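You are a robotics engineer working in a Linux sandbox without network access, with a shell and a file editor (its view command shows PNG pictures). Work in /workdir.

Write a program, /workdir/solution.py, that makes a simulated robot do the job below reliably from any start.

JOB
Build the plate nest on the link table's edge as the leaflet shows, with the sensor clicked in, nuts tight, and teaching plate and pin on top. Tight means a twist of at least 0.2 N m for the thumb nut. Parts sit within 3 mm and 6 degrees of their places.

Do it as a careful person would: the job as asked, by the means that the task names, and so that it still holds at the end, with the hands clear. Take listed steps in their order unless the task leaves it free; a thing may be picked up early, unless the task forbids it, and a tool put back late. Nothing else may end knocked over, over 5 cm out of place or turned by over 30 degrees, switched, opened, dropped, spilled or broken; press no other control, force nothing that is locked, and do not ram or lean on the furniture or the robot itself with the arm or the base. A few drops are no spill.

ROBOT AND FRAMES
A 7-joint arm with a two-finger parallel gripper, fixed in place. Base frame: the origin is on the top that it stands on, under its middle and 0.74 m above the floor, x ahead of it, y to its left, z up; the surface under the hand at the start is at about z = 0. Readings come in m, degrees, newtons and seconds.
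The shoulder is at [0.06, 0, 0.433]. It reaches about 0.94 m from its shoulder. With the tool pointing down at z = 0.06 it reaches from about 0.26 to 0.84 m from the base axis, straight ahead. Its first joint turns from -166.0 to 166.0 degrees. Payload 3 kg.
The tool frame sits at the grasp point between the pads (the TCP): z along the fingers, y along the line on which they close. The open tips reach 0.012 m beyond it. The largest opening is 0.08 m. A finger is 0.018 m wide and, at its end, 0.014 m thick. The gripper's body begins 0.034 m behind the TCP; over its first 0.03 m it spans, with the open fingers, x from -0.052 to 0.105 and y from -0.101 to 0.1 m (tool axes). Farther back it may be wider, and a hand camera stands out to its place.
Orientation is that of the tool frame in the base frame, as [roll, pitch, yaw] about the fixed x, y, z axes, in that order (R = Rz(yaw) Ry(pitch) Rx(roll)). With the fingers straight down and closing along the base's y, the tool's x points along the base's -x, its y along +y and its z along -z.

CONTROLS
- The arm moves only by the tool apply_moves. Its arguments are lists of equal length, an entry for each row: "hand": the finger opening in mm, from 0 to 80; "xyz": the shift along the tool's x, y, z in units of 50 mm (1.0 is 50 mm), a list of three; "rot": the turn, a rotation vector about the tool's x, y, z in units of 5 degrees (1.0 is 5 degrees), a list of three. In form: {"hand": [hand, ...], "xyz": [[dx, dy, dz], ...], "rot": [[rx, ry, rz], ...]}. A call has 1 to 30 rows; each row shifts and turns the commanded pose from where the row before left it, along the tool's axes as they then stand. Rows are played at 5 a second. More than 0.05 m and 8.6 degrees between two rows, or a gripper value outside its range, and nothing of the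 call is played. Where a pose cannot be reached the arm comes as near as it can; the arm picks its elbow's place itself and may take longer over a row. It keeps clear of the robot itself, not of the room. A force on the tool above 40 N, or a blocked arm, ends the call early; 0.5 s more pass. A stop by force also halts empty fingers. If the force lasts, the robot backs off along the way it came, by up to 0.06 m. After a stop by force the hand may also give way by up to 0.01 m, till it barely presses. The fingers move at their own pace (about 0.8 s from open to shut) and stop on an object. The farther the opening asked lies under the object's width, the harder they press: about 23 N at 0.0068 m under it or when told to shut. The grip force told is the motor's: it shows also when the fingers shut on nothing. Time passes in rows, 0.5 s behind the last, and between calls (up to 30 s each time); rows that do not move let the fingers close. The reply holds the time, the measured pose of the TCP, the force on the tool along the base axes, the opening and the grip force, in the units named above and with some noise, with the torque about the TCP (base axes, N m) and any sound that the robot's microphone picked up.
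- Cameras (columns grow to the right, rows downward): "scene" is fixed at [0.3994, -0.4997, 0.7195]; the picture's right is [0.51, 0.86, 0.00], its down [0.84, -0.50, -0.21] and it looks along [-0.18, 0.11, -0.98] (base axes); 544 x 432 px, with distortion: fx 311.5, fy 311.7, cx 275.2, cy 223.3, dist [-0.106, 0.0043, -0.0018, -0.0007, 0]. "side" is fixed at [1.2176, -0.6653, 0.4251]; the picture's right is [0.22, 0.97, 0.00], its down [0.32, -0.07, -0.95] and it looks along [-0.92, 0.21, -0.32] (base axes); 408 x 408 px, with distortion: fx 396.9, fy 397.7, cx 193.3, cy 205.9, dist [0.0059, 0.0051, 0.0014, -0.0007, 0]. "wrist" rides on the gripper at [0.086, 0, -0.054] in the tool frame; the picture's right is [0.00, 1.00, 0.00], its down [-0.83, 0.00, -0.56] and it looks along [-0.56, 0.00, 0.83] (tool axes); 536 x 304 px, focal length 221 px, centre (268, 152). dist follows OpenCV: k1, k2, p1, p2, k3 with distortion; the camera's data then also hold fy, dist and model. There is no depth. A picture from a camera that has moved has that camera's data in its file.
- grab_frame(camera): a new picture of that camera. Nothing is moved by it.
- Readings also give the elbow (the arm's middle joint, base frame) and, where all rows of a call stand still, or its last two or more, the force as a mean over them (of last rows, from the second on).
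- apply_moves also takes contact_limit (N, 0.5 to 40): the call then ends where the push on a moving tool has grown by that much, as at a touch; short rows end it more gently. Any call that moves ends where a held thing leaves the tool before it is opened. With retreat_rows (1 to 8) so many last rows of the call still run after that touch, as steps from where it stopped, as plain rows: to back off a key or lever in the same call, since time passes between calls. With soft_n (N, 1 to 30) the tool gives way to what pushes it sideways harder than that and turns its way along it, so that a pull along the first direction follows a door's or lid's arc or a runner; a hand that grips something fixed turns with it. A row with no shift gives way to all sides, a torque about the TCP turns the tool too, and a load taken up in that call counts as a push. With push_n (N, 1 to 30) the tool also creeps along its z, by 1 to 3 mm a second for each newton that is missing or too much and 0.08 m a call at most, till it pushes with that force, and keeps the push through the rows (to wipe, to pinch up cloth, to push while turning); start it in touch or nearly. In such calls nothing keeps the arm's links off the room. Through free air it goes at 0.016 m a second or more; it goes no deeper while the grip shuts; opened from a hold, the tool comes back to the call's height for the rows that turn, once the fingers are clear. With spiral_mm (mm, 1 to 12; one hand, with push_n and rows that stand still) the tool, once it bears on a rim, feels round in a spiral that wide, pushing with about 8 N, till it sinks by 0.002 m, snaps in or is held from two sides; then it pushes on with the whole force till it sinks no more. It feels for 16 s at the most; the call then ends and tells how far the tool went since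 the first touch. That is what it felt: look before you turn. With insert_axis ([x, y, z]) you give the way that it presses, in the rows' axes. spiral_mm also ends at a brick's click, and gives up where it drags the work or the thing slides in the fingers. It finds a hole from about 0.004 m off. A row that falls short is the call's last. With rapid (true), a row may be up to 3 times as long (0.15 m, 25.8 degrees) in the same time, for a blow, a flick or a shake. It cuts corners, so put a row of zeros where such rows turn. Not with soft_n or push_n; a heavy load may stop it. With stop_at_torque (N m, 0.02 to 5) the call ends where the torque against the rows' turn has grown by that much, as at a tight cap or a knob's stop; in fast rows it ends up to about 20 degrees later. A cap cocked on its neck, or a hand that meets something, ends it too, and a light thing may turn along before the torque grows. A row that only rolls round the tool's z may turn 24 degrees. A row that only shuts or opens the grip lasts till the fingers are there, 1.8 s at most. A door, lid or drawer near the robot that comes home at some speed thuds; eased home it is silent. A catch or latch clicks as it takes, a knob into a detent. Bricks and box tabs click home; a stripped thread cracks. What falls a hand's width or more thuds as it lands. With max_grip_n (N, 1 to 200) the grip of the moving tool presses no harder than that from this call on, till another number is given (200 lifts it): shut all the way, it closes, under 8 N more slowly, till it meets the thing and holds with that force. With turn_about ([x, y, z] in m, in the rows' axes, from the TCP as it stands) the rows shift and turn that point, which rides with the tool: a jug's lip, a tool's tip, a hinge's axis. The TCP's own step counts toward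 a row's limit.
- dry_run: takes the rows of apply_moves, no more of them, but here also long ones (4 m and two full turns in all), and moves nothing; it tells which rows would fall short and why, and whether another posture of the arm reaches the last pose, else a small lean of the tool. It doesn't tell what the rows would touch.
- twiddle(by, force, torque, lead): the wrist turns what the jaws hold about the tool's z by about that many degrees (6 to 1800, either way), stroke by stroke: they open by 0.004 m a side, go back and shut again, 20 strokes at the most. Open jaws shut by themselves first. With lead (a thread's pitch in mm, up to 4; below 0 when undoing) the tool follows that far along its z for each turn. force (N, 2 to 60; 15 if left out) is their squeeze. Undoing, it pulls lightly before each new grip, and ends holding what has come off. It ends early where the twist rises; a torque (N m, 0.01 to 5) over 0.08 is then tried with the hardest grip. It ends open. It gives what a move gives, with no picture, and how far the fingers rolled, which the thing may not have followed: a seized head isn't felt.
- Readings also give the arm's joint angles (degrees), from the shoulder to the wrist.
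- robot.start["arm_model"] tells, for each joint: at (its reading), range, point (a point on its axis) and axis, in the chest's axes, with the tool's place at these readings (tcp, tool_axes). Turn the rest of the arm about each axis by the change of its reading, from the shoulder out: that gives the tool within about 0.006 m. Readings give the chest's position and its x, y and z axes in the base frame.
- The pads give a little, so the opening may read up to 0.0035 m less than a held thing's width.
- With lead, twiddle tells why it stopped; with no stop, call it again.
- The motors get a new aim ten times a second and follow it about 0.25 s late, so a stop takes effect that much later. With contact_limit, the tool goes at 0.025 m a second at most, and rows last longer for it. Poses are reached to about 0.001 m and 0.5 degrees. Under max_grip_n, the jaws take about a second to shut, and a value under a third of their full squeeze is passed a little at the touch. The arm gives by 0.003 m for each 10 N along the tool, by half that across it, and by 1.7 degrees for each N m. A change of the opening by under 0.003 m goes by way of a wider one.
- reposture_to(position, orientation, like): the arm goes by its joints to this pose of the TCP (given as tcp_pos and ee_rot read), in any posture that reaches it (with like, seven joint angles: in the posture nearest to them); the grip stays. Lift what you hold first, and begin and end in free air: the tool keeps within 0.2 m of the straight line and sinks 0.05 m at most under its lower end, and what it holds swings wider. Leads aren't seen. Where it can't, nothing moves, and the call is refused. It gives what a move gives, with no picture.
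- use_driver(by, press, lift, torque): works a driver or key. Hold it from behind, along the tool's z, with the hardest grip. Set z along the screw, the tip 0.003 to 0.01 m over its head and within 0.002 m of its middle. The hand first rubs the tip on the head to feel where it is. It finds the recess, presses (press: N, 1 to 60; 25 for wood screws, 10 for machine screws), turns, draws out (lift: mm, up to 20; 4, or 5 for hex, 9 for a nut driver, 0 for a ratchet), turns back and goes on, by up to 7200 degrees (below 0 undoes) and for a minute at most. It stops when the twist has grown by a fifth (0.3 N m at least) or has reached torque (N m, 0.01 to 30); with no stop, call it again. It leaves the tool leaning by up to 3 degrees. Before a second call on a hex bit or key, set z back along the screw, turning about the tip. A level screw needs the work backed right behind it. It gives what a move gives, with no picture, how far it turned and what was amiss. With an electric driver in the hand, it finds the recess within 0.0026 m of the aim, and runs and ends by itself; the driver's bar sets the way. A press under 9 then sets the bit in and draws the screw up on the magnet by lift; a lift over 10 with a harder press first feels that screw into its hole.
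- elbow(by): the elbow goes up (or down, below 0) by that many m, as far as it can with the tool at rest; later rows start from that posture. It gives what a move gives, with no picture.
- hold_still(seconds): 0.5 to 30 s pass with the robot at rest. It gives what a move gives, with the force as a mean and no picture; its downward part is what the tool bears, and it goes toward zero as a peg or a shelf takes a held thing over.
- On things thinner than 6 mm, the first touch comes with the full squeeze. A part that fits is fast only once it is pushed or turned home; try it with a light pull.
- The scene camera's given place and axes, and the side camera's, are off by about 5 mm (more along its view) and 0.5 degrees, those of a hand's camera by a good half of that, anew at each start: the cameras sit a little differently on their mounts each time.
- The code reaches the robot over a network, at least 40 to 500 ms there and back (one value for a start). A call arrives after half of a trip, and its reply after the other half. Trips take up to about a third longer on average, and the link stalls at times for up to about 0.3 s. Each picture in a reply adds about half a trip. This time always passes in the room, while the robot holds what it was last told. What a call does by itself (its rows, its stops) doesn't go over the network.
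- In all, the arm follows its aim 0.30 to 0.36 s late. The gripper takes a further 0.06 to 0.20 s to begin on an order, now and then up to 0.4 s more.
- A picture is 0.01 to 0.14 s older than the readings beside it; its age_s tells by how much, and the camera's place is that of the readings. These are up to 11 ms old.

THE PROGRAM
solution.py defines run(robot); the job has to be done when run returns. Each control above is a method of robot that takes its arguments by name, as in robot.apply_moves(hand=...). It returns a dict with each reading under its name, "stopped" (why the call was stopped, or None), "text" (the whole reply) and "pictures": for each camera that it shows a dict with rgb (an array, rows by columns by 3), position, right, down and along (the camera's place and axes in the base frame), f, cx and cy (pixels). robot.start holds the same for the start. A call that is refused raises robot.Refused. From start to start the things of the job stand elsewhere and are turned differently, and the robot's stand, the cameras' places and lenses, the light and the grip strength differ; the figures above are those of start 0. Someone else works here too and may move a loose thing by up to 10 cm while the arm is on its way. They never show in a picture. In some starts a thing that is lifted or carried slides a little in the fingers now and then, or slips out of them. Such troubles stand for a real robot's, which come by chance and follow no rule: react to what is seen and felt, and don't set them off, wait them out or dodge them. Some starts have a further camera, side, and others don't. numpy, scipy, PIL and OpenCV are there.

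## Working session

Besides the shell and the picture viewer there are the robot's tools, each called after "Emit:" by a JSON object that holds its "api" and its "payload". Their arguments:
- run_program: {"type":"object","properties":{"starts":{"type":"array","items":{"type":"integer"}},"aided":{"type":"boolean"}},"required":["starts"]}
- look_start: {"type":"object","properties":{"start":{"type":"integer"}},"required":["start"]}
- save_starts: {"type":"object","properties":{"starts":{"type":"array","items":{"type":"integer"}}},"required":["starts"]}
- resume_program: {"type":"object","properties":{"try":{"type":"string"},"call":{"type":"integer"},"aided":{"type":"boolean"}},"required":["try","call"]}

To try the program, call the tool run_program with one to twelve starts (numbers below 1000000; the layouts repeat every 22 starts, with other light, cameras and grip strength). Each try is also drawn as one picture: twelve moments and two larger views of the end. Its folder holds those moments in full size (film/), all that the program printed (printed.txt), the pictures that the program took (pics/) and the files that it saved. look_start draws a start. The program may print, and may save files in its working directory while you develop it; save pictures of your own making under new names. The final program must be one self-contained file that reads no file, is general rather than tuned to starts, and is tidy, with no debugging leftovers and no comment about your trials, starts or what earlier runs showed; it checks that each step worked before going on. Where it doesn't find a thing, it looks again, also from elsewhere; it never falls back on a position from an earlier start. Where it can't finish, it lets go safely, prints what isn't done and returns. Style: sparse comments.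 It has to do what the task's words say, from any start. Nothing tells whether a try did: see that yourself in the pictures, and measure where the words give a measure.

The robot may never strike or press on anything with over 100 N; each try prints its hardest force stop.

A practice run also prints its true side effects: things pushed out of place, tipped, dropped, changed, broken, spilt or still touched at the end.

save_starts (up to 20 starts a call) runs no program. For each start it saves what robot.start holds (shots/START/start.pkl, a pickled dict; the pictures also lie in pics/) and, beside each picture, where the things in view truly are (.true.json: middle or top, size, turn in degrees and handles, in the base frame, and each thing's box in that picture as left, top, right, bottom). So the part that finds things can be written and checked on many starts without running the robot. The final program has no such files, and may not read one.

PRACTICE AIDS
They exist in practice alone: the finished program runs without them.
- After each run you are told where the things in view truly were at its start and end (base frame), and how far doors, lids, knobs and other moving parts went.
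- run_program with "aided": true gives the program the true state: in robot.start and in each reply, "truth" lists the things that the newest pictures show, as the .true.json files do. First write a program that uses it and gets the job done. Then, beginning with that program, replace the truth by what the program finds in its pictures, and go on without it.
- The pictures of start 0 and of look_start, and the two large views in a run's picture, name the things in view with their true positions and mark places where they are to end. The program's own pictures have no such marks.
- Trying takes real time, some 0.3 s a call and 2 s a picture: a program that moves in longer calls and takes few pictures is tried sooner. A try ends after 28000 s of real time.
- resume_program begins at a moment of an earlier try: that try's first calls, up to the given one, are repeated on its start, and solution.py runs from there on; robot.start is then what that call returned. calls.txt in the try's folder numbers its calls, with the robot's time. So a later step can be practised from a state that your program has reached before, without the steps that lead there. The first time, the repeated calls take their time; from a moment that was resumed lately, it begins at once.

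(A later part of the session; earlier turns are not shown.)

```bash
cd /workdir && sed -n 1,620p solution.py
```

```text
"""Builds the hand-off plate nest: finds the parts by fitting their shapes to pictures, then fits them in order."""
import collections
import copy
import functools
import itertools
import re

import cv2
import numpy as np
from scipy.spatial.transform import Rotation

MM = 0.001
DEG = np.pi / 180
UP = np.array([0.0, 0.0, 1.0])


# ---------------------------------------------------------------- frames

def unit(v):
    v = np.asarray(v, float)
    return v / np.maximum(np.linalg.norm(v, axis=-1, keepdims=True), 1e-12)


def frame(position=(0, 0, 0), rotation=None):
    T = np.eye(4)
    T[:3, 3] = position
    if rotation is not None:
        T[:3, :3] = rotation
    return T


def shift(x=0.0, y=0.0, z=0.0):
    return frame((x, y, z))


def turn(x=0.0, y=0.0, z=0.0):
    return frame(rotation=cv2.Rodrigues(np.array([x, y, z], float))[0])


def twist(v):
    return shift(*v[:3]) @ turn(*v[3:])


def about(point, motion):
    return shift(*point) @ motion @ shift(*-point)


def inverse(T):
    return frame(-T[:3, :3].T @ T[:3, 3], T[:3, :3].T)


def apply(T, points):
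    return np.asarray(points, float) @ T[:3, :3].T + T[:3, 3]


def rotvec(R):
    return Rotation.from_matrix(R[:3, :3]).as_rotvec()


def angle_between(A, B):
    return float(np.arccos(np.clip((np.sum(A[:3, :3] * B[:3, :3]) - 1) / 2, -1, 1)))


def distance(A, B):
    return float(np.linalg.norm(A[:3, 3] - B[:3, 3]))


def blend(A, B, t):
    step = turn(*(t * rotvec(A[:3, :3].T @ B[:3, :3])))
    return frame((1 - t) * A[:3, 3] + t * B[:3, 3], (A @ step)[:3, :3])


def raised(pose, height):
    return shift(z=height) @ pose


def backed(tool, way):
    return tool @ shift(z=-way)


def upright(pose):
    return pose[2, 2] > 0.9


def ramp(x, zero, one):
    return np.clip((x - zero) / (one - zero), 0, 1)


def thinned(items, most):
    return items[::len(items) // most + 1]


def compass(length, count):
    return [length * turn(z=2 * np.pi * i / count)[:3, 0] for i in range(count)]


def grid(*axes):
    return np.stack(np.meshgrid(*axes, indexing='ij'), -1).reshape(-1, len(axes))


def disc(radius, step):
    count = int(radius / step)
    moves = grid(*[np.arange(-count, count + 1) * step] * 2, [0.0])
    return moves[np.linalg.norm(moves, axis=1) <= radius + 1e-9]


# ---------------------------------------------------------------- shapes (sizes in mm)

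def loft(lower, upper):
    return np.array([lower, upper], float) * MM


def prism(outline, z0, z1):
    return loft([(x, y, z0) for x, y in outline], [(x, y, z1) for x, y in outline])


def box(x0, x1, y0, y1, z0, z1):
    return prism([(x0, y0), (x1, y0), (x1, y1), (x0, y1)], z0, z1)


def ring(radius, z, x=0.0, y=0.0, sides=24):
    a = np.arange(sides) * 2 * np.pi / sides
    return [(x + radius * np.cos(t), y + radius * np.sin(t), z) for t in a]


def square(half, z, x=0.0, y=0.0):
    return [(x + i * half, y + j * half, z) for i, j in ((-1, -1), (1, -1), (1, 1), (-1, 1))]


def cone(r0, z0, r1, z1, x=0.0, y=0.0, sides=24):
    return loft(ring(r0, z0, x, y, sides), ring(r1, z1, x, y, sides))


def rod(radius, z0, z1, x=0.0, y=0.0, sides=24):
    return cone(radius, z0, radius, z1, x, y, sides)


def along(a, b, spacing):
    count = max(1, int(np.linalg.norm(b - a) / spacing + 0.37))
    return a + (b - a) * ((np.arange(count) + 0.5) / count)[:, None]


def face_planes(solid):
    """Outward planes of a loft: its sides, then its two ends."""
    lower, upper = solid
    normals = np.cross(np.roll(upper, -1, 0) - lower, upper - np.roll(lower, -1, 0))
    ends = [np.cross(r - r[0], np.roll(r, -1, 0) - r[0]).sum(0) for r in solid]
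    normals = unit(np.vstack([normals, ends]) * 1e6)
    anchors = np.vstack([lower, lower[0], upper[0]])
    normals *= np.sign(np.sum(normals * (anchors - solid.mean((0, 1))), 1))[:, None]
    return np.c_[normals, -np.sum(normals * anchors, 1)]


class Shape:
    """A union of convex lofts, with marks (rims of holes, prints) on its level faces."""

    def __init__(self, solids, marks=(), spacing=0.0):
        self.solids = solids
        planes = [face_planes(s) for s in solids]
        self.planes, self.firsts = np.vstack(planes), np.cumsum([0] + [len(p) for p in planes[:-1]])
        self.corners = np.vstack([s.reshape(-1, 3) for s in solids])
        self.low, self.high = self.corners.min(0), self.corners.max(0)
        self.centre = (self.low + self.high) / 2
        self.radius = np.linalg.norm(self.corners - self.centre, axis=1).max()
        if spacing:
            self._sample_edges(marks, spacing * MM)

    def _sample_edges(self, marks, spacing):
        faces = collections.defaultdict(list)
        for solid, first in zip(self.solids, self.firsts):
            n, normal, corner = len(solid[0]), self.planes[first:, :3], lambda k, i: tuple(solid[k, i % n].round(6))
            for i in range(n):
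                faces[frozenset((corner(0, i), corner(1, i)))] += normal[i], normal[(i - 1) % n]
                for k in (0, 1):
                    faces[frozenset((corner(k, i), corner(k, i + 1)))] += normal[i], normal[n + k]
        outer = {ends: [n for n in normals if min(n @ m for m in normals) > -0.999] for ends, normals in faces.items()}
        edges = [(*np.array(sorted(ends)), *normals[:2], False) for ends, normals in outer.items() if len(normals) > 1]
        for mark in marks:
            mark, normal = np.array(mark) * MM, UP if mark[0][2] else -UP
            edges += [(a, b, normal, normal, True) for a, b in zip(mark, np.roll(mark, -1, 0))]
        rows = []
        for a, b, n1, n2, mark in edges:
            points = along(a, b, spacing)
            tail = np.r_[unit(b - a), n1, n2, np.linalg.norm(b - a) / len(points), mark]
            rows.append(np.c_[points, np.tile(tail, (len(points), 1))])
        rows = np.vstack(rows)
        point, tangent, n1, n2, mark = rows[:, :3], rows[:, 3:6], rows[:, 6:9], rows[:, 9:12], rows[:, 13] > 0
        # How much of a small circle round an edge is solid tells a true edge from a seam between lofts.
        a = (np.arange(36) + 0.5) * 10 * DEG
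        circle = np.cos(a)[:, None, None] * n1 + np.sin(a)[:, None, None] * np.cross(tangent, n1)
        filled = (self.depth((point + 0.2 * MM * circle).reshape(-1, 3)) < 0).reshape(36, -1).mean(0)
        smooth = (np.sum(n1 * n2, 1) > 0.84) & ~mark
        keep = mark | (smooth & (filled < 0.51)) | (filled < 0.43) | ((filled > 0.6) & (filled < 0.9))
        self.point, self.tangent, self.n1, self.n2 = point[keep], tangent[keep], n1[keep], n2[keep]
        self.length, self.smooth = rows[keep, 12], smooth[keep]

    def _per_solid(self, reduce, rows):
        return np.array([reduce(part, axis=0) for part in np.split(rows, self.firsts[1:])])

    def depth(self, points):
        """Signed distance from the surface; outside it never reads too large."""
        return self._per_solid(np.maximum.reduce, self.planes[:, :3] @ points.T + self.planes[:, 3:]).min(0)

    def hides(self, eye, points, slack=0.1 * MM):
        """Which points the shape hides from the eye."""
        rate = self.planes[:, :3] @ (points - eye).T + 1e-13
        t = -(self.planes[:, :3] @ eye + self.planes[:, 3] + slack)[:, None] / rate
        enter = self._per_solid(np.maximum.reduce, t * (rate < 0))
        leave = self._per_solid(np.minimum.reduce, np.where(rate > 0, t, 1))
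        return (enter < leave).any(0)

    def seen_edges(self, eye, most):
        """Indices of the edge samples that show from the eye, and how many each one stands for."""
        ray = eye - self.point
        f1, f2 = np.einsum('ij,ij->i', ray, self.n1), np.einsum('ij,ij->i', ray, self.n2)
        facing = np.flatnonzero(np.where(self.smooth, f1 * f2 < 0, (f1 > 0) | (f2 > 0)))
        index = thinned(facing, most)
        return index[~self.hides(eye, self.point[index])], len(facing) / max(len(index), 1)

    def skin(self, spacing):
        """Points all over the surface."""
        points = [self.corners]
        for lower, upper in self.solids:
            for a, b, c, d in zip(lower, np.roll(lower, -1, 0), upper, np.roll(upper, -1, 0)):
                points += [along(a, b, spacing), along(c, d, spacing), along(a, c, spacing)]
                points += [along(a + t * (c - a), b + t * (d - b), spacing)
                           for t in np.linspace(0, 1, int(np.linalg.norm(c - a) / spacing) + 2)[1:-1]]
            for end in (lower, upper):
                rim = np.vstack([along(a, b, spacing) for a, b in zip(end, np.roll(end, -1, 0))])
                points += [along(end.mean(0), p, spacing) for p in rim]
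        points = np.vstack(points)
        points = points[self.depth(points) > -0.1 * MM]
        count = len(self.corners)
        first = np.unique(np.round(points[count:] / (0.7 * spacing)), axis=0, return_index=True)[1]
        return np.vstack([points[:count], points[count:][first]])


# ---------------------------------------------------------------- the kit and its surroundings

SIDES = (-1, 1)
CORNERS = ((-1, 1), (1, 1), (1, -1), (-1, -1))
STUD_X, GUIDE_X, GUIDE_Y = 30.0, 61.4, 40.25
LINK_Z, BRACKET_Z, DECK_Z, THREAD_Z, STUD_Z = 44.9, 51.8, 79.8, 85.9, 92.0


def stud_holes(z):
    return [ring(8.6, z)] + [ring(3.45, z, i * STUD_X, 0, 16) for i in SIDES]


def link_shape():
    solids = [box(-123, 123, -26, 103.6, 32.5, LINK_Z), box(-56, 56, -30.6, 26, LINK_Z, BRACKET_Z),
              box(-56, 56, -30.6, -26, 24.4, LINK_Z)]
    for i in SIDES:
        solids += [rod(2.9, BRACKET_Z, STUD_Z, i * STUD_X, 0, 16), box(i * 93.5, i * 116.5, -40, -16, 0, 3),
                   box(i * 93.5, i * 116.5, -16, 94, 0, 32.5)]
    marks = [ring(8.4, BRACKET_Z), ring(7, LINK_Z, -70, 72.1)]
    marks += [ring(4.15, LINK_Z, i * 105.2, y, 12) for i in SIDES for y in (0.1, 80.5)]
    return Shape(solids, marks, 3.0)


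def deck_shape():
    wing = [(35.9, -24.9), (48, -53.4), (71, -53.4), (75, -49.4), (75, 49.4), (71, 53.4), (48, 53.4), (35.9, 24.9)]
    solids = [box(-35.9, 35.9, -24.9, 24.9, 0, 10)] + [prism([(i * x, y) for x, y in wing], 0, 10) for i in SIDES]
    return Shape(solids, stud_holes(10) + [square(6.3, 10, i * GUIDE_X, j * GUIDE_Y) for i, j in CORNERS], 3.0)


def guide_shape():
    wall = [(10.9, 32.4), (10.9, 42.6), (6.8, 42.6), (3.1, 38.1), (3.1, 32.4)]
    mitre = [(u, u, z) for u, z in wall]
    return Shape([box(-5.9, 5.9, -5.9, 5.9, 0, 12), box(-10.9, 10.9, -10.9, 10.9, 12, 32.4),
                  loft([(u, -10.9, z) for u, z in wall], mitre), loft([(-10.9, u, z) for u, z in wall], mitre)],
                 spacing=2.0)


def wedge(half, side):
    return loft(*[[(x, y, z) for y, z in side] for x in (-half, half)])


LINK = link_shape()
LEAFLET = Shape([wedge(210, [(-96, 0), (57, 265), (60, 263), (-92, 0)])], spacing=12.0)
HOLDER = Shape([box(-100, 100, -50, 50, 0, 18.6)], [square(6.6, 18.6, x, -27.5) for x in (-75, -25, 25, 75)], 4.0)
LEAFLET_BULK = Shape([wedge(211, [(-98, 0), (56, 267), (62, 264), (-90, 0)]), box(-211, 211, -96, 99, 0, 4),
                      wedge(130, [(-94, 0), (52, 255), (58, 255), (98, 0)])])
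STAND = Shape([box(-202, 152, -128, 218, 72, 101), rod(110, 0, 72), rod(40, 101, 900, -150, 170, 12),
               box(-95, 132, -95, 95, 101, 118), box(-90, 60, -68, 68, 118, 200), rod(70, 118, 330, 60, 0, 12)])
SHAPES = {
    'sensor': Shape([rod(7.8, 0, 34.7)], [ring(4.8, 35.3)], 2.0),
    'spacer': Shape([box(-43, 43, -21.8, 21.8, 0, 18)], stud_holes(18), 2.5),
    'deck': deck_shape(),
    'nut': Shape([rod(12.4, 3.5, 16.7), rod(8, 0, 3.5)], [ring(3.1, z, sides=16) for z in (0, 16.7)], 2.0),
    'guide': guide_shape(),
    'plate': Shape([box(-63.9, 63.9, -42.6, 42.6, 0, 7.2), rod(14, 7.2, 29.7)], [ring(5.1, 29.7)], 3.0),
    'pin': Shape([rod(4.85, 0, 18.8), rod(7.9, 18.8, 37.5), cone(7.9, 37.5, 0.8, 49.4)], spacing=2.0),
}


def finger_solids(side, gap):
    def section(y0, y1, x, z):
        return [(-x, side * (gap / 2 + y0), z), (x, side * (gap / 2 + y0), z),
                (x, side * (gap / 2 + y1), z), (-x, side * (gap / 2 + y1), z)]
    return [loft(section(0, 14, 9, 11.7), section(0, 14, 9, -6)),
            loft(section(7, 14.5, 9, -6), section(15, 26, 10.5, -23)),
            loft(section(9, 26, 10.5, -23), section(9, 26, 10.5, -36))]


@functools.cache
def finger_shape(gap):
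    return Shape(finger_solids(-1, gap) + finger_solids(1, gap))


def hand_shape():
    def section(x, y, z):
        return [(-x, -y, z), (x, -y, z), (x, y, z), (-x, y, z)]
    camera = [(71, -66), (95, -50), (110, -71), (86, -87)]
    return Shape([loft(section(18, 98, -34), section(23, 103, -46)),
                  loft(section(23, 103, -46), section(32, 104, -120)),
                  box(-53, -20, -18, 18, -80, -43), loft(*[[(x, y, z) for x, z in camera] for y in (-14, 14)]),
                  box(28, 80, -6, 6, -100, -70), box(-45, 45, -94, 94, -152, -112), rod(48, -300, -112, sides=12)])


HAND = hand_shape()


def grounded(shape, pose):
    """The pose shifted so that the shape touches z = 0 with its middle over the origin."""
    return shift(*-apply(pose, shape.centre)[:2], -apply(pose, shape.corners)[:, 2].min()) @ pose


class Thing:
    """Something in the scene. Its fold is the number of alike turns about its z; 0 if it is round."""

    def __init__(self, name, shape, colour, fold=1, tumbles=(), bulk=None):
        self.name, self.shape, self.colour, self.fold = name, shape, colour, fold
        self.kind = name.split()[-1]
        self.rests = [np.eye(4)] + [grounded(shape, turn(*np.radians(t))) for t in tumbles]
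        self.bulk, self.berth = bulk or shape, 0.0
        self.skin = self.bulk.skin(np.clip(shape.radius / 22, 4 * MM, 15 * MM))
        spots = thinned(shape.skin(shape.radius / 6)[len(shape.corners):], 60)
        self.spots = shape.centre + 0.9 * (spots - shape.centre)
        self.pose = self.grip = self.width = None
        self.seated = False

    def __repr__(self):
        return self.name

    @property
    def centre(self):
        return apply(self.pose, self.shape.centre)

    def at(self, pose):
        twin = copy.copy(self)
        twin.pose = pose
        return twin

    def levelled(self, pose):
        """The nearest pose in which it could rest on a flat top."""
        ups = [rest[2, :3] for rest in self.rests] + [unit(pose[2, :3] * (1, 1, 0))] * (not self.fold)
        up = pose[:3, :3] @ max(ups, key=pose[2, :3].dot)
        tilt = unit(np.cross(up, UP)) * np.arccos(np.clip(up[2], -1, 1))
        return about(apply(pose, self.shape.centre), turn(*tilt)) @ pose

    def slant(self, pose):
        return angle_between(pose, self.levelled(pose))

    def standing(self, pose):
        return upright(pose) and self.slant(pose) < 0.5 * DEG

    def lookalikes(self, pose):
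        """Other ways round in which it would fill much the same space."""
        turns = [turn(x=i * np.pi) @ turn(z=j * np.pi / 2) for i in range(2) for j in range(4 if self.fold else 1)]
        poses = [pose @ about(self.shape.centre, motion) for motion in turns[1:] if self.fold < 2]
        return [pose for pose in poses if self.slant(pose) < 56 * DEG]


def kit():
    side, over = (0, 90, 0), (180, 0, 0)
    sides = (side, (0, -90, 0), (90, 0, 0), (-90, 0, 0), over)
    table = [('sensor', 'orange', 0, (side, over)), ('spacer', 'blue', 2, (side, (90, 0, 0))), ('deck', 'white', 2, ()),
             ('first nut', 'yellow', 0, (side, over)), ('second nut', 'yellow', 0, (side, over)),
             ('red guide', 'red', 1, sides), ('first black guide', 'black', 1, sides),
             ('second black guide', 'black', 1, sides), ('third black guide', 'black', 1, sides),
             ('plate', 'yellow', 2, ()), ('pin', 'steel', 0, (side,))]
    return [Thing(name, SHAPES[name.split()[-1]], *rest) for name, *rest in table]


# ---------------------------------------------------------------- the arm

CAMERA = shift(0.086, 0, -0.0535) @ turn(y=-34.18 * DEG) @ turn(z=90 * DEG)


def tool_pose(position, yaw, pitch=0.0):
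    """Fingers down, the camera towards yaw; a positive pitch lifts the camera."""
    return shift(*position) @ turn(z=yaw) @ turn(x=np.pi) @ turn(y=pitch)


def lean(tool):
    return np.degrees(np.arccos(np.clip(-tool[2, 2], -1, 1)))


def reading_pose(reading):
    return frame(reading['tcp_pos'], Rotation.from_euler('xyz', reading['ee_rot'], degrees=True).as_matrix())


class Kinematics:
    def __init__(self, start):
        model = start['arm_model']
        chest = frame(start['chest position'], np.array(start['chest axes']).T)
        self.rest = np.radians(model['at'])
        self.low = np.radians(np.maximum(np.array(model['range'])[:, 0] + 4, [-360, -360, -360, 33, -360, -360, -360]))
        self.spare = np.radians([4, 4, 4, 1.5, 4, 4, 4])
        self.high = np.radians(model['range'])[:, 1] - self.spare
        self.points, self.axes = apply(chest, model['point']), unit(np.array(model['axis']) @ chest[:3, :3].T)
        self.tool = chest @ frame(model['tcp'], np.array(model['tool_axes']).T)
        self.shoulder = self.points[0]

    def forward(self, q):
        """The tool's pose, and a point on each joint's axis with that axis."""
        R, t, points, axes = np.eye(3), np.zeros(3), np.zeros((7, 3)), np.zeros((7, 3))
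        for i in range(7):
            points[i], axes[i] = R @ self.points[i] + t, R @ self.axes[i]
            R = R @ cv2.Rodrigues(self.axes[i] * (q[i] - self.rest[i]))[0]
            t = points[i] - R @ self.points[i]
        return frame(t, R) @ self.tool, points, axes

    def solve(self, pose, seed, slack=0.0):
        """Joint angles near the seed that reach the pose with the elbow up, or None."""
        limits = self.low - slack, self.high + np.minimum(slack, self.spare)
        q, weight, last = np.clip(seed, *limits), np.array([1, 1, 0.15, 1, 1, 1, 1]), np.inf
        for step in range(40):
            tool, points, axes = self.forward(q)
            error = np.r_[pose[:3, 3] - tool[:3, 3], 0.3 * cv2.Rodrigues(pose[:3, :3] @ tool[:3, :3].T)[0][:, 0]]
            size = np.linalg.norm(error)
            if size < 0.4 * MM:
                return q
            if step > 5 and size > 0.97 * last:
                return None
            last = size
            arms = tool[:3, 3] - points
            linear = axes[:, [1, 2, 0]] * arms[:, [2, 0, 1]] - axes[:, [2, 0, 1]] * arms[:, [1, 2, 0]]
            J = np.r_[linear.T, 0.3 * axes.T] * weight
            change = weight * (J.T @ np.linalg.solve(J @ J.T + 1e-4 * np.eye(6), error))
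            q = np.clip(q + change * min(1, 0.5 / np.abs(change).max()), *limits)
        return None

    def reach(self, pose, flip=0):
        """Near the base the wrist can also be turned over, to either side."""
        wrist = pose[:3, 3] - 0.207 * pose[:3, 2] - self.shoulder
        if np.linalg.norm(wrist) > (0.42 if flip else 0.81):
            return None
        azimuth = np.arctan2(wrist[1], wrist[0])
        roll = azimuth - np.arctan2(-pose[0, 1], pose[1, 1]) - 2.1 * flip
        roll = (roll + 225 * DEG) % (2 * np.pi) - 225 * DEG
        far = np.clip((np.hypot(wrist[0], wrist[1]) - 0.2) / 0.55, 0, 1)
        if flip:
            return self.solve(pose, np.array([azimuth + 0.45 * flip, 0.7, -0.26 * flip, 2.6, 2.5 * flip, 0.3, roll]))
        return self.solve(pose, np.array([azimuth, 1.1 * far, 0, 2.8 - 1.7 * far, 0, 0.2 + 0.7 * far, roll]))

    def links(self, q):
        """Spheres round the wrist and the forearm."""
        _, points, axes = self.forward(q)
        wrist, elbow = points[5], points[3]
        centres = [wrist + 0.06 * axes[5], wrist - 0.06 * axes[5], (wrist + points[6]) / 2,
                   0.75 * wrist + 0.25 * elbow, 0.5 * wrist + 0.5 * elbow, 0.25 * wrist + 0.75 * elbow, elbow]
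        return np.array(centres), np.array([0.068, 0.068, 0.065, 0.095, 0.085, 0.08, 0.09])


class Arm:
    """Plays poses as rows and keeps track of the pose that is commanded."""

    def __init__(self, robot):
        self.robot = robot
        self.model = Kinematics(robot.start)
        self.opening, self.sounds = 80.0, []
        self.take(robot.start, rebase=True)

    def take(self, reading, rebase=False):
        self.reading = reading
        self.pose = reading_pose(reading)
        self.joints = np.radians(reading['joint angles'])
        self.gap = reading['finger_gap'] / MM
        self.sounds += re.findall('[a-z]+', str(reading.get('heard', '')))
        if rebase or reading['stopped']:
            self.aim = self.pose
        return reading

    def play(self, poses, opening=None, step=45 * MM, swing=8.3 * DEG, **options):
        """Moves through the poses; False if the arm was stopped on the way."""
        self.opening = self.opening if opening is None else float(np.clip(opening, 0, 80))
        path = [self.aim]
        for pose in poses:
            start = path[-1]
            count = int(np.ceil(max(distance(start, pose) / step, angle_between(start, pose) / swing, 0.5) - 1e-6))
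            path += [blend(start, pose, (i + 1) / count) for i in range(count)]
        for first in range(0, len(path) - 1, 30):
            part = path[first:first + 31]
            rows = [inverse(a) @ b for a, b in zip(part, part[1:])]
            reading = self.robot.apply_moves(
                hand=[self.opening] * len(rows), xyz=[np.round(r[:3, 3] / (50 * MM), 7).tolist() for r in rows],
                rot=[np.round(rotvec(r) / (5 * DEG), 7).tolist() for r in rows], **options)
            self.aim = part[-1]
            if self.take(reading)['stopped']:
                return False
        return True

    def grip(self, opening, **options):
        return self.play([self.aim], opening, **options)

    def roll(self, angle, sink, swing, **options):
        count = int(abs(angle) / swing) + 1
        poses = [self.aim @ twist(np.array([0, 0, sink, 0, 0, angle]) * (i + 1) / count) for i in range(count)]
        return self.play(poses, swing=swing, **options)

    def press(self, force, slide=np.zeros(3), **options):
        """Presses straight down, and then slides along."""
        to_tool, count = self.aim[:3, :3].T, int(np.ceil(np.linalg.norm(slide) / (4 * MM)))
        rows = [[0.0] * 3] * 4 + [(to_tool @ slide / max(count, 1) / (50 * MM)).tolist()] * count
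        self.take(self.robot.apply_moves(hand=[self.opening] * len(rows), xyz=rows, rot=[[0.0] * 3] * len(rows),
                                         push_n=force, insert_axis=(to_tool @ -UP).tolist(), **options), rebase=True)

    def reposture(self, pose, joints):
        angles = Rotation.from_matrix(pose[:3, :3]).as_euler('xyz', degrees=True)
        self.take(self.robot.reposture_to(position=pose[:3, 3].tolist(), orientation=angles.tolist(),
                                          like=np.degrees(joints).tolist()))
        if not self.reading['stopped']:
            self.aim = pose


# ---------------------------------------------------------------- pictures

HUES = ('red', 0, 17), ('orange', -41, 23), ('yellow', -84, 20), ('blue', 125, 35)


def greenish(logs):
    green = logs[..., 1] - (logs[..., 0] + logs[..., 2]) / 2
    return (green > 0.08) & (green < 0.33) & (np.abs(logs[..., 0] - logs[..., 2]) < 0.6) & (logs[..., 1] > 4.1)


def sample(image, pixels, method=cv2.INTER_LINEAR):
    pixels = pixels.astype(np.float32)
    return cv2.remap(image, pixels.reshape(-1, pixels.shape[-2], 2), None, method, borderMode=cv2.BORDER_REPLICATE)


class Lens:
    """What the wrist pictures share: how the camera truly sits, and the colour of the table in them."""

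    def __init__(self):
        self.mount = np.zeros(6)
        self.table, self.share = np.log([120.0, 132.0, 114.0]), 0.02

    def camera(self, tool):
        return tool @ CAMERA @ twist(self.mount)

    def balanced(self, logs):
        table = greenish(logs)
        if table.mean() > self.share:
            self.table, self.share = np.median(logs[table], 0), table.mean()
        logs = logs - self.table.astype(np.float32)
        table &= np.ptp(logs, axis=2) < 0.05
        return logs - (np.float32(np.median(logs[table])) if table.mean() > 0.03 else 0)


class Sight:
    """What a camera sees from one place, with the fingers in the way."""

    def __init__(self, picture, pose, tool, gap):
        self.focal, self.centre = picture['f'], np.array([picture['cx'], picture['cy']]) - 0.5
        self.matrix = np.array([[self.focal, 0, self.centre[0]], [0, self.focal, self.centre[1]], [0, 0, 1]])
        self.size = np.array(picture['rgb'].shape[1::-1])
        self.tool, self.fingers = tool, finger_shape(round(gap))
        self.place(pose)

    def place(self, pose):
        self.pose, self.eye, self.inverse = pose, pose[:3, 3], inverse(pose)
        self.finger_row = self.project(apply(self.tool, self.fingers.corners))[:, 1].min() - 4

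    def project(self, points):
        x, y, z = self.inverse[:3, :3] @ np.reshape(points, (-1, 3)).T + self.inverse[:3, 3:]
        pixels = np.stack([x, y], 1) * (self.focal / np.maximum(z, 1e-3))[:, None] + self.centre
        return pixels.reshape(np.shape(points)[:-1] + (2,))

    def frames(self, pixels, margin=3):
        x, y = (self.size - 1) / 2
        return (np.abs(pixels[..., 0] - x) < x - margin) & (np.abs(pixels[..., 1] - y) < y - margin)

    def covers(self, centre, radius):
        local, slope = apply(self.inverse, centre), self.size / 2 / self.focal
        return np.all((np.abs(local[:2]) - slope * local[2]) / np.hypot(1, slope) < radius)

    def on_plane(self, pixels, height):
        rays = (np.reshape(pixels, (-1, 2)) - self.centre) / self.focal @ self.pose[:3, :2].T + self.pose[:3, 2]
        return self.eye + rays * (height - self.eye[2]) / np.minimum(rays[:, 2:], -1e-3)

    def shows(self, points, others):
        """Which points lie in the picture with neither a finger nor another thing before them."""
        pixels = self.project(points)
        shown = self.frames(pixels)
        blockers = [(t.bulk, t.pose, 0.3 * MM) for t in others]
        if (pixels[shown, 1] > self.finger_row).any():
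            blockers.append((self.fingers, self.tool, -0.7 * MM))
        for shape, pose, slack in blockers:
            if shown.any():
                to_local = inverse(pose)
                shown[shown] = ~shape.hides(apply(to_local, self.eye), apply(to_local, points[shown]), slack)
        return shown

    def blockers(self, centre, radius, things):
        """The things that come near the line of sight to a ball."""
        ray = centre - self.eye
        centres = np.reshape([t.centre for t in things], (-1, 3)) - self.eye
        gaps = np.linalg.norm(np.clip(centres @ ray / (ray @ ray), 0, 1)[:, None] * ray - centres, axis=1)
        line = self.eye + np.linspace(0, 1, 30)[:, None] * ray
        return [t for t, gap in zip(things, gaps) if gap < radius + t.shape.radius
                and t.bulk.depth(apply(inverse(t.pose), line)).min() < radius + 8 * MM]

    def outline(self, shape, pose, others, most=600):
        """The shape's edge samples that show: points, their normals in the picture and their lengths in pixels."""
        index, stride = shape.seen_edges(apply(inverse(pose), self.eye), most)
        index = index[self.shows(apply(pose, shape.point[index]), others)]
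        points = apply(pose, shape.point[index])
        step = 1e4 * (self.project(points + 1e-4 * shape.tangent[index] @ pose[:3, :3].T) - self.project(points))
```

Emit:
{"api": "run_program", "payload": {"starts": [123,124,125,126,127,128,129,130,131,132,133,134]}}

```text
start 123: the program ran to its end; ended at 801 s after 341 calls; force stops 0; side effects: none; picture: runs/028_start123/film.png
truly, at the start (base frame, m): height spacer middle [0.446, -0.501, 0.009], turned 44.0 degrees; nest deck middle [0.29, -0.559, 0.005], turned 65.0 degrees; corner guide middle [0.443, 0.085, 0.022], turned -7.0 degrees; corner guide middle [0.419, -0.186, 0.022], turned -121.0 degrees; corner guide middle [0.468, -0.057, 0.022], turned 112.0 degrees; corner guide middle [0.335, -0.191, 0.022], turned 79.0 degrees; teaching plate middle [0.222, -0.1, 0.015], turned -36.0 degrees; teaching pin middle [0.372, -0.315, 0.025], turned -110.0 degrees; plate sensor middle [0.383, 0.128, 0.018], turned 136.0 degrees; thumb nut middle [0.395, -0.271, 0.009], turned -12.0 degrees; thumb nut middle [0.452, -0.419, 0.009], turned -36.0 degrees; leaflet middle [0.095, -0.473, 0.133], turned 89.0 degrees
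truly, at the end (base frame, m): height spacer middle [0.3, -0.35, 0.061], turned -90.0 degrees; nest deck middle [0.3, -0.35, 0.075], turned -90.0 degrees; corner guide middle [0.34, -0.288, 0.089], turned 0.0 degrees; corner guide middle [0.259, -0.412, 0.089], turned -180.0 degrees; corner guide middle [0.34, -0.412, 0.089], turned -90.0 degrees; corner guide middle [0.26, -0.288, 0.089], turned 90.0 degrees; teaching plate middle [0.3, -0.349, 0.116], turned 90.0 degrees; teaching pin middle [0.301, -0.349, 0.136], turned -49.0 degrees; plate sensor middle [0.3, -0.35, 0.063], turned 76.0 degrees; thumb nut middle [0.3, -0.38, 0.088], turned 4.0 degrees; thumb nut middle [0.3, -0.32, 0.088], turned -26.0 degrees; leaflet middle [0.095, -0.473, 0.133], turned 89.0 degrees; parts holder middle [0.38, -0.05, 0.01], turned 90.0 degrees
Trying again: the spacer was missed.
Trying again: the arm was stopped on its way.
The plate nest is built.

start 124: the program ran to its end; ended at 960 s after 457 calls; force stops 0; side effects: none; picture: runs/028_start124/film.png
truly, at the start (base frame, m): height spacer middle [0.741, 0.345, 0.009], turned 175.0 degrees; nest deck middle [0.851, 0.18, 0.005], turned -86.0 degrees; corner guide middle [0.465, 0.451, 0.022], turned -163.0 degrees; corner guide middle [0.267, 0.265, 0.022], turned 102.0 degrees; corner guide middle [0.394, 0.422, 0.022], turned -28.0 degrees; corner guide middle [0.415, 0.238, 0.011], turned -70.0 degrees; teaching plate middle [0.295, 0.167, 0.015], turned -178.0 degrees; teaching pin middle [0.406, 0.172, 0.025], turned -50.0 degrees; plate sensor middle [0.122, 0.443, 0.018], turned 141.0 degrees; thumb nut middle [0.172, 0.476, 0.009], turned 54.0 degrees; thumb nut middle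 [0.493, 0.343, 0.009], turned -164.0 degrees; leaflet middle [0.554, -0.008, 0.133], turned -178.0 degrees
truly, at the end (base frame, m): height spacer middle [0.55, 0.299, 0.061], turned 180.0 degrees; nest deck middle [0.55, 0.3, 0.075], turned -179.0 degrees; corner guide middle [0.489, 0.258, 0.089], turned -179.0 degrees; corner guide middle [0.612, 0.26, 0.09], turned -89.0 degrees; corner guide middle [0.488, 0.339, 0.089], turned 91.0 degrees; corner guide middle [0.611, 0.341, 0.089], turned 1.0 degrees; teaching plate middle [0.549, 0.299, 0.116], turned -179.0 degrees; teaching pin middle [0.549, 0.299, 0.136], turned 13.0 degrees; plate sensor middle [0.55, 0.3, 0.063], turned -10.0 degrees; thumb nut middle [0.52, 0.3, 0.088], turned -88.0 degrees; thumb nut middle [0.58, 0.3, 0.088], turned 141.0 degrees; leaflet middle [0.554, -0.008, 0.133], turned -178.0 degrees; parts holder middle [0.25, 0.38, 0.01], turned 180.0 degrees
Trying again: the third black guide was missed.
Trying again: the arm was stopped on its way.
Trying again: the second nut is not where it was.
Trying again: the arm was stopped on its way.
The plate nest is built.

start 125: the program ran to its end; ended at 762 s after 329 calls; force stops 0; side effects: none; picture: runs/028_start125/film.png
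truly, at the start (base frame, m): height spacer middle [0.723, -0.038, 0.009], turned 34.0 degrees; nest deck middle [0.748, -0.268, 0.005], turned -67.0 degrees; corner guide middle [0.587, -0.049, 0.022], turned -136.0 degrees; corner guide middle [0.483, 0.016, 0.022], turned 162.0 degrees; corner guide middle [0.643, -0.137, 0.022], turned 174.0 degrees; corner guide middle [0.283, 0.116, 0.022], turned 76.0 degrees; teaching plate middle [0.397, -0.049, 0.015], turned -126.0 degrees; teaching pin middle [0.41, -0.24, 0.025], turned 4.0 degrees; plate sensor middle [0.504, 0.212, 0.018], turned 162.0 degrees; thumb nut middle [0.357, -0.159, 0.009], turned 33.0 degrees; thumb nut middle [0.311, 0.279, 0.009], turned 22.0 degrees; parts holder middle [0.41, 0.127, 0.01], turned 135.0 degrees
truly, at the end (base frame, m): height spacer middle [0.566, -0.141, 0.061], turned -44.0 degrees; nest deck middle [0.565, -0.141, 0.075], turned 134.0 degrees; corner guide middle [0.551, -0.069, 0.089], turned 44.0 degrees; corner guide middle [0.579, -0.213, 0.089], turned -136.0 degrees; corner guide middle [0.493, -0.125, 0.089], turned 134.0 degrees; corner guide middle [0.638, -0.157, 0.089], turned -46.0 degrees; teaching plate middle [0.564, -0.141, 0.116], turned -46.0 degrees; teaching pin middle [0.564, -0.141, 0.136], turned 162.0 degrees; plate sensor middle [0.566, -0.141, 0.063], turned 147.0 degrees; thumb nut middle [0.587, -0.163, 0.088], turned 22.0 degrees; thumb nut middle [0.544, -0.12, 0.088], turned -25.0 degrees; leaflet middle [0.384, -0.422, 0.133], turned 136.0 degrees; parts holder middle [0.41, 0.127, 0.01], turned 135.0 degrees
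The plate nest is built.

start 126: the program ran to its end; ended at 665 s after 315 calls; force stops 0; side effects: none; picture: runs/028_start126/film.png
truly, at the start (base frame, m): height spacer middle [0.432, -0.505, 0.009], turned 73.0 degrees; nest deck middle [0.298, -0.711, 0.005], turned 0.0 degrees; corner guide middle [0.424, -0.38, 0.022], turned -178.0 degrees; corner guide middle [0.467, -0.183, 0.022], turned -139.0 degrees; corner guide middle [0.505, -0.125, 0.022], turned -138.0 degrees; corner guide middle [0.492, -0.286, 0.022], turned 139.0 degrees; teaching plate middle [0.254, -0.135, 0.015], turned 93.0 degrees; teaching pin middle [0.38, -0.294, 0.025], turned -116.0 degrees; plate sensor middle [0.244, -0.231, 0.018], turned -155.0 degrees; thumb nut middle [0.35, -0.488, 0.009], turned -10.0 degrees; thumb nut middle [0.49, -0.009, 0.009], turned -75.0 degrees; parts holder middle [0.38, -0.15, 0.01], turned 90.0 degrees
truly, at the end (base frame, m): height spacer middle [0.301, -0.45, 0.061], turned -90.0 degrees; nest deck middle [0.301, -0.45, 0.075], turned -90.0 degrees; corner guide middle [0.26, -0.388, 0.089], turned 90.0 degrees; corner guide middle [0.26, -0.511, 0.089], turned -180.0 degrees; corner guide middle [0.341, -0.511, 0.09], turned -90.0 degrees; corner guide middle [0.341, -0.388, 0.089], turned 0.0 degrees; teaching plate middle [0.3, -0.449, 0.116], turned 90.0 degrees; teaching pin middle [0.3, -0.449, 0.136], turned -149.0 degrees; plate sensor middle [0.3, -0.45, 0.063], turned 175.0 degrees; thumb nut middle [0.3, -0.48, 0.088], turned 9.0 degrees; thumb nut middle [0.3, -0.42, 0.088], turned -89.0 degrees; leaflet middle [0.061, -0.444, 0.133], turned 86.0 degrees; parts holder middle [0.38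, -0.15, 0.01], turned 90.0 degrees
Trying again: the arm was stopped on its way.
The plate nest is built.

start 127: the program ran to its end; ended at 723 s after 367 calls; force stops 0; side effects: none; picture: runs/028_start127/film.png
truly, at the start (base frame, m): height spacer middle [0.54, -0.309, 0.009], turned 163.0 degrees; nest deck middle [0.64, -0.448, 0.005], turned -94.0 degrees; corner guide middle [0.339, -0.24, 0.022], turned -175.0 degrees; corner guide middle [0.355, -0.005, 0.022], turned 5.0 degrees; corner guide middle [0.296, 0.289, 0.022], turned -165.0 degrees; corner guide middle [0.207, 0.253, 0.022], turned 100.0 degrees; teaching plate middle [0.203, -0.052, 0.015], turned -151.0 degrees; teaching pin middle [0.27, 0.245, 0.025], turned -24.0 degrees; plate sensor middle [0.414, 0.112, 0.018], turned -106.0 degrees; thumb nut middle [0.265, -0.213, 0.009], turned 52.0 degrees; thumb nut middle [0.666, -0.16, 0.009], turned -84.0 degrees; parts holder middle [0.269, 0.127, 0.01], turned 135.0 degrees
truly, at the end (base frame, m): height spacer middle [0.424, -0.141, 0.061], turned 135.0 degrees; nest deck middle [0.424, -0.142, 0.075], turned 135.0 degrees; corner guide middle [0.352, -0.127, 0.089], turned 135.0 degrees; corner guide middle [0.439, -0.214, 0.089], turned -135.0 degrees; corner guide middle [0.409, -0.07, 0.089], turned 45.0 degrees; corner guide middle [0.496, -0.157, 0.089], turned -45.0 degrees; teaching plate middle [0.424, -0.141, 0.116], turned -45.0 degrees; teaching pin middle [0.424, -0.141, 0.136], turned -53.0 degrees; plate sensor middle [0.424, -0.141, 0.063], turned -136.0 degrees; thumb nut middle [0.445, -0.163, 0.088], turned 7.0 degrees; thumb nut middle [0.403, -0.12, 0.088], turned -76.0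 degrees; leaflet middle [0.233, -0.41, 0.133], turned 143.0 degrees; parts holder middle [0.269, 0.127, 0.01], turned 135.0 degrees
Trying again: the red guide is not where it was.
The plate nest is built.

start 128: the program ran to its end; ended at 680 s after 331 calls; force stops 0; side effects: none; picture: runs/028_start128/film.png
truly, at the start (base frame, m): height spacer middle [0.758, -0.245, 0.009], turned -175.0 degrees; nest deck middle [0.725, -0.483, 0.005], turned 80.0 degrees; corner guide middle [0.645, -0.113, 0.022], turned -122.0 degrees; corner guide middle [0.466, 0.185, 0.022], turned -141.0 degrees; corner guide middle [0.635, -0.026, 0.022], turned -21.0 degrees; corner guide middle [0.308, 0.222, 0.022], turned 48.0 degrees; teaching plate middle [0.265, -0.12, 0.015], turned 55.0 degrees; teaching pin middle [0.517, 0.035, 0.025], turned 119.0 degrees; plate sensor middle [0.322, 0.035, 0.018], turned 141.0 degrees; thumb nut middle [0.379, -0.133, 0.009], turned 30.0 degrees; thumb nut middle [0.549, -0.07, 0.009], turned 46.0 degrees; parts holder middle [0.375, 0.092, 0.01], turned 135.0 degrees
truly, at the end (base frame, m): height spacer middle [0.531, -0.177, 0.061], turned 135.0 degrees; nest deck middle [0.531, -0.177, 0.075], turned -45.0 degrees; corner guide middle [0.516, -0.105, 0.089], turned 45.0 degrees; corner guide middle [0.545, -0.249, 0.089], turned -135.0 degrees; corner guide middle [0.459, -0.162, 0.089], turned 135.0 degrees; corner guide middle [0.603, -0.192, 0.089], turned -45.0 degrees; teaching plate middle [0.53, -0.177, 0.116], turned 135.0 degrees; teaching pin middle [0.53, -0.177, 0.136], turned 135.0 degrees; plate sensor middle [0.53, -0.177, 0.063], turned 81.0 degrees; thumb nut middle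 [0.509, -0.156, 0.088], turned 61.0 degrees; thumb nut middle [0.552, -0.198, 0.088], turned -13.0 degrees; leaflet middle [0.335, -0.459, 0.133], turned 137.0 degrees; parts holder middle [0.375, 0.092, 0.01], turned 135.0 degrees
Trying again: the deck is not where it was.
The plate nest is built.

start 129: the program ran to its end; ended at 802 s after 371 calls; force stops 0; side effects: none; picture: runs/028_start129/film.png
truly, at the start (base frame, m): height spacer middle [0.502, -0.606, 0.009], turned 55.0 degrees; nest deck middle [0.253, -0.627, 0.005], turned 27.0 degrees; corner guide middle [0.339, -0.212, 0.022], turned 170.0 degrees; corner guide middle [0.226, -0.21, 0.022], turned -107.0 degrees; corner guide middle [0.421, -0.591, 0.022], turned 156.0 degrees; corner guide middle [0.46, -0.339, 0.022], turned -75.0 degrees; teaching plate middle [0.266, -0.105, 0.015], turned 88.0 degrees; teaching pin middle [0.475, -0.27, 0.025], turned 19.0 degrees; plate sensor middle [0.328, -0.263, 0.018], turned 93.0 degrees; thumb nut middle [0.465, -0.494, 0.009], turned -45.0 degrees; thumb nut middle [0.53, -0.186, 0.009], turned 178.0 degrees; parts holder middle [0.43, -0.1, 0.01], turned 90.0 degrees; leaflet middle [0.013, -0.457, 0.133], turned 94.0 degrees
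truly, at the end (base frame, m): height spacer middle [0.35, -0.4, 0.061], turned -90.0 degrees; nest deck middle [0.35, -0.4, 0.075], turned -90.0 degrees; corner guide middle [0.391, -0.462, 0.09], turned -90.0 degrees; corner guide middle [0.31, -0.462, 0.089], turned 180.0 degrees; corner guide middle [0.391, -0.339, 0.089], turned 0.0 degrees; corner guide middle [0.31, -0.339, 0.089], turned 90.0 degrees; teaching plate middle [0.351, -0.401, 0.116], turned 90.0 degrees; teaching pin middle [0.351, -0.401, 0.136], turned 1.0 degrees; plate sensor middle [0.35, -0.4, 0.063], turned -72.0 degrees; thumb nut middle [0.35, -0.37, 0.088], turned -91.0 degrees; thumb nut middle [0.35, -0.43, 0.088], turned 137.0 degrees; leaflet middle [0.013, -0.457, 0.133], turned 94.0 degrees; parts holder middle [0.43, -0.1, 0.01], turned 90.0 degrees
Trying again: the arm was stopped on its way.
Trying again: the arm was stopped on its way.
The plate nest is built.

start 130: the program ran to its end; ended at 786 s after 341 calls; force stops 0; side effects: none; picture: runs/028_start130/film.png
truly, at the start (base frame, m): height spacer middle [0.306, 0.08, 0.009], turned 66.0 degrees; nest deck middle [0.173, 0.24, 0.005], turned -38.0 degrees; corner guide middle [0.766, 0.392, 0.022], turned 99.0 degrees; corner guide middle [0.688, 0.329, 0.022], turned 166.0 degrees; corner guide middle [0.357, 0.459, 0.022], turned -13.0 degrees; corner guide middle [0.632, 0.296, 0.022], turned -91.0 degrees; teaching plate middle [0.511, 0.584, 0.015], turned -137.0 degrees; teaching pin middle [0.43, 0.127, 0.025], turned 165.0 degrees; plate sensor middle [0.493, 0.323, 0.018], turned -96.0 degrees; thumb nut middle [0.574, 0.283, 0.009], turned -7.0 degrees; thumb nut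 middle [0.396, 0.197, 0.009], turned 152.0 degrees; parts holder middle [0.658, 0.474, 0.01], turned 45.0 degrees; leaflet middle [0.171, 0.564, 0.133], turned 42.0 degrees
truly, at the end (base frame, m): height spacer middle [0.389, 0.318, 0.061], turned 45.0 degrees; nest deck middle [0.389, 0.318, 0.075], turned 44.0 degrees; corner guide middle [0.461, 0.332, 0.089], turned -45.0 degrees; corner guide middle [0.316, 0.304, 0.089], turned 134.0 degrees; corner guide middle [0.404, 0.39, 0.089], turned 45.0 degrees; corner guide middle [0.373, 0.246, 0.089], turned -136.0 degrees; teaching plate middle [0.389, 0.317, 0.116], turned -136.0 degrees; teaching pin middle [0.389, 0.316, 0.136], turned 180.0 degrees; plate sensor middle [0.389, 0.318, 0.063], turned -156.0 degrees; thumb nut middle [0.41, 0.339, 0.088], turned 35.0 degrees; thumb nut middle [0.368, 0.297, 0.088], turned -102.0 degrees; leaflet middle [0.171, 0.564, 0.133], turned 42.0 degrees; parts holder middle [0.658, 0.474, 0.01], turned 45.0 degrees
The plate nest is built.

start 131: the program ran to its end; ended at 619 s after 318 calls; force stops 0; side effects: none; picture: runs/028_start131/film.png
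truly, at the start (base frame, m): height spacer middle [0.658, 0.442, 0.009], turned -67.0 degrees; nest deck middle [0.811, 0.239, 0.005], turned -163.0 degrees; corner guide middle [0.56, 0.351, 0.022], turned 163.0 degrees; corner guide middle [0.24, 0.289, 0.022], turned 100.0 degrees; corner guide middle [0.534, 0.443, 0.022], turned -154.0 degrees; corner guide middle [0.311, 0.509, 0.022], turned -40.0 degrees; teaching plate middle [0.43, 0.458, 0.015], turned -72.0 degrees; teaching pin middle [0.088, 0.394, 0.025], turned -169.0 degrees; plate sensor middle [0.215, 0.485, 0.018], turned -113.0 degrees; thumb nut middle [0.304, 0.289, 0.009], turned -71.0 degrees; thumb nut middle [0.054, 0.343, 0.009], turned 23.0 degrees; parts holder middle [0.25, 0.38, 0.01], turned 180.0 degrees
truly, at the end (base frame, m): height spacer middle [0.55, 0.299, 0.061], turned 180.0 degrees; nest deck middle [0.55, 0.3, 0.075], turned 180.0 degrees; corner guide middle [0.488, 0.259, 0.089], turned 180.0 degrees; corner guide middle [0.611, 0.259, 0.089], turned -90.0 degrees; corner guide middle [0.489, 0.34, 0.089], turned 90.0 degrees; corner guide middle [0.612, 0.34, 0.089], turned 0.0 degrees; teaching plate middle [0.55, 0.299, 0.116], turned 180.0 degrees; teaching pin middle [0.549, 0.299, 0.136], turned 88.0 degrees; plate sensor middle [0.55, 0.3, 0.063], turned 97.0 degrees; thumb nut middle [0.58, 0.3, 0.088], turned -71.0 degrees; thumb nut middle [0.52, 0.3, 0.088], turned -158.0 degrees; leaflet middle [0.575, -0.021, 0.133], turned 179.0 degrees; parts holder middle [0.25, 0.38, 0.01], turned 180.0 degrees
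The plate nest is built.

start 132: the simulator could not run this start; take another

start 133: the program ran to its end; ended at 653 s after 323 calls; force stops 0; side effects: none; picture: runs/028_start133/film.png
truly, at the start (base frame, m): height spacer middle [0.282, 0.271, 0.009], turned -174.0 degrees; nest deck middle [-0.033, 0.312, 0.005], turned 68.0 degrees; corner guide middle [0.397, 0.655, 0.022], turned 12.0 degrees; corner guide middle [0.39, 0.328, 0.022], turned -81.0 degrees; corner guide middle [0.584, 0.481, 0.022], turned 112.0 degrees; corner guide middle [0.313, 0.368, 0.022], turned -81.0 degrees; teaching plate middle [0.301, 0.602, 0.015], turned 131.0 degrees; teaching pin middle [0.376, 0.372, 0.025], turned -12.0 degrees; plate sensor middle [0.607, 0.647, 0.018], turned -118.0 degrees; thumb nut middle [0.438, 0.356, 0.009], turned 9.0 degrees; thumb nut middle [0.662, 0.521, 0.009], turned -5.0 degrees; leaflet middle [-0.001, 0.626, 0.133], turned 43.0 degrees
truly, at the end (base frame, m): height spacer middle [0.248, 0.388, 0.061], turned -135.0 degrees; nest deck middle [0.248, 0.389, 0.075], turned -135.0 degrees; corner guide middle [0.233, 0.317, 0.09], turned -135.0 degrees; corner guide middle [0.176, 0.374, 0.089], turned 135.0 degrees; corner guide middle [0.32, 0.404, 0.089], turned -44.0 degrees; corner guide middle [0.262, 0.462, 0.089], turned 45.0 degrees; teaching plate middle [0.247, 0.389, 0.116], turned 45.0 degrees; teaching pin middle [0.246, 0.389, 0.136], turned -116.0 degrees; plate sensor middle [0.248, 0.389, 0.063], turned 62.0 degrees; thumb nut middle [0.226, 0.368, 0.088], turned 74.0 degrees; thumb nut middle [0.269, 0.41, 0.088], turned -22.0 degrees; leaflet middle [-0.001, 0.626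, 0.133], turned 43.0 degrees; parts holder middle [0.516, 0.544, 0.01], turned 45.0 degrees
The plate nest is built.

start 134: the program ran to its end; ended at 761 s after 370 calls; force stops 1, the hardest at 40 N; side effects: none; picture: runs/028_start134/film.png
truly, at the start (base frame, m): height spacer middle [0.838, -0.138, 0.009], turned -143.0 degrees; nest deck middle [0.768, -0.329, 0.005], turned 157.0 degrees; corner guide middle [0.729, 0.067, 0.022], turned 158.0 degrees; corner guide middle [0.477, -0.181, 0.022], turned 99.0 degrees; corner guide middle [0.653, 0.059, 0.022], turned 11.0 degrees; corner guide middle [0.422, 0.312, 0.022], turned -15.0 degrees; teaching plate middle [0.382, 0.036, 0.015], turned 149.0 degrees; teaching pin middle [0.759, -0.096, 0.025], turned 168.0 degrees; plate sensor middle [0.263, 0.291, 0.018], turned 162.0 degrees; thumb nut middle [0.73, -0.048, 0.009], turned 21.0 degrees; thumb nut middle [0.661, -0.063, 0.009], turned 109.0 degrees; parts holder middle [0.445, 0.163, 0.01], turned 135.0 degrees; leaflet middle [0.432, -0.374, 0.133], turned 142.0 degrees
truly, at the end (base frame, m): height spacer middle [0.601, -0.106, 0.061], turned 135.0 degrees; nest deck middle [0.601, -0.106, 0.075], turned 136.0 degrees; corner guide middle [0.585, -0.034, 0.089], turned 46.0 degrees; corner guide middle [0.617, -0.178, 0.089], turned -134.0 degrees; corner guide middle [0.528, -0.092, 0.089], turned 136.0 degrees; corner guide middle [0.673, -0.12, 0.089], turned -44.0 degrees; teaching plate middle [0.601, -0.107, 0.116], turned 136.0 degrees; teaching pin middle [0.6, -0.106, 0.136], turned -116.0 degrees; plate sensor middle [0.601, -0.106, 0.063], turned 87.0 degrees; thumb nut middle [0.622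, -0.127, 0.088], turned -70.0 degrees; thumb nut middle [0.58, -0.085, 0.088], turned 125.0 degrees; leaflet middle [0.432, -0.374, 0.133], turned 142.0 degrees; parts holder middle [0.445, 0.163, 0.01], turned 135.0 degrees
Trying again: the spacer was missed.
Trying again: the arm was stopped on its way.
Trying again: the arm was stopped on its way.
The plate nest is built.
```

```bash
cd /workdir && cp solution.py bak/solution_028.py && ls runs/028_start134 runs/028_start134/film | head -40 && sed -n 1,12p runs/028_start134/calls.txt | cut -c1-260 && for s in 123 124 126 129 134; do echo == $s; grep -n -i -E "left|slip|thud|force|block|dropp" runs/028_start$s/calls.txt | cut -c1-260 | head -20; done
```

```text
runs/028_start134:
calls.txt
film
film.png
pics
printed.txt
solution.py

runs/028_start134/film:
00_0s.png
01_23s.png
02_65s.png
03_89s.png
04_133s.png
05_173s.png
06_257s.png
07_320s.png
08_442s.png
09_547s.png
10_714s.png
11_761s.png
1 2.4 s reposture_to
2 2.4 s grab_frame
3 5.2 s reposture_to
4 5.3 s grab_frame
5 7.6 s reposture_to
6 7.7 s grab_frame
7 11.2 s reposture_to
8 13.5 s reposture_to
9 13.6 s grab_frame
10 16.7 s reposture_to
11 16.9 s grab_frame
12 20.0 s reposture_to
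== 123
== 124
== 126
== 129
== 134
```

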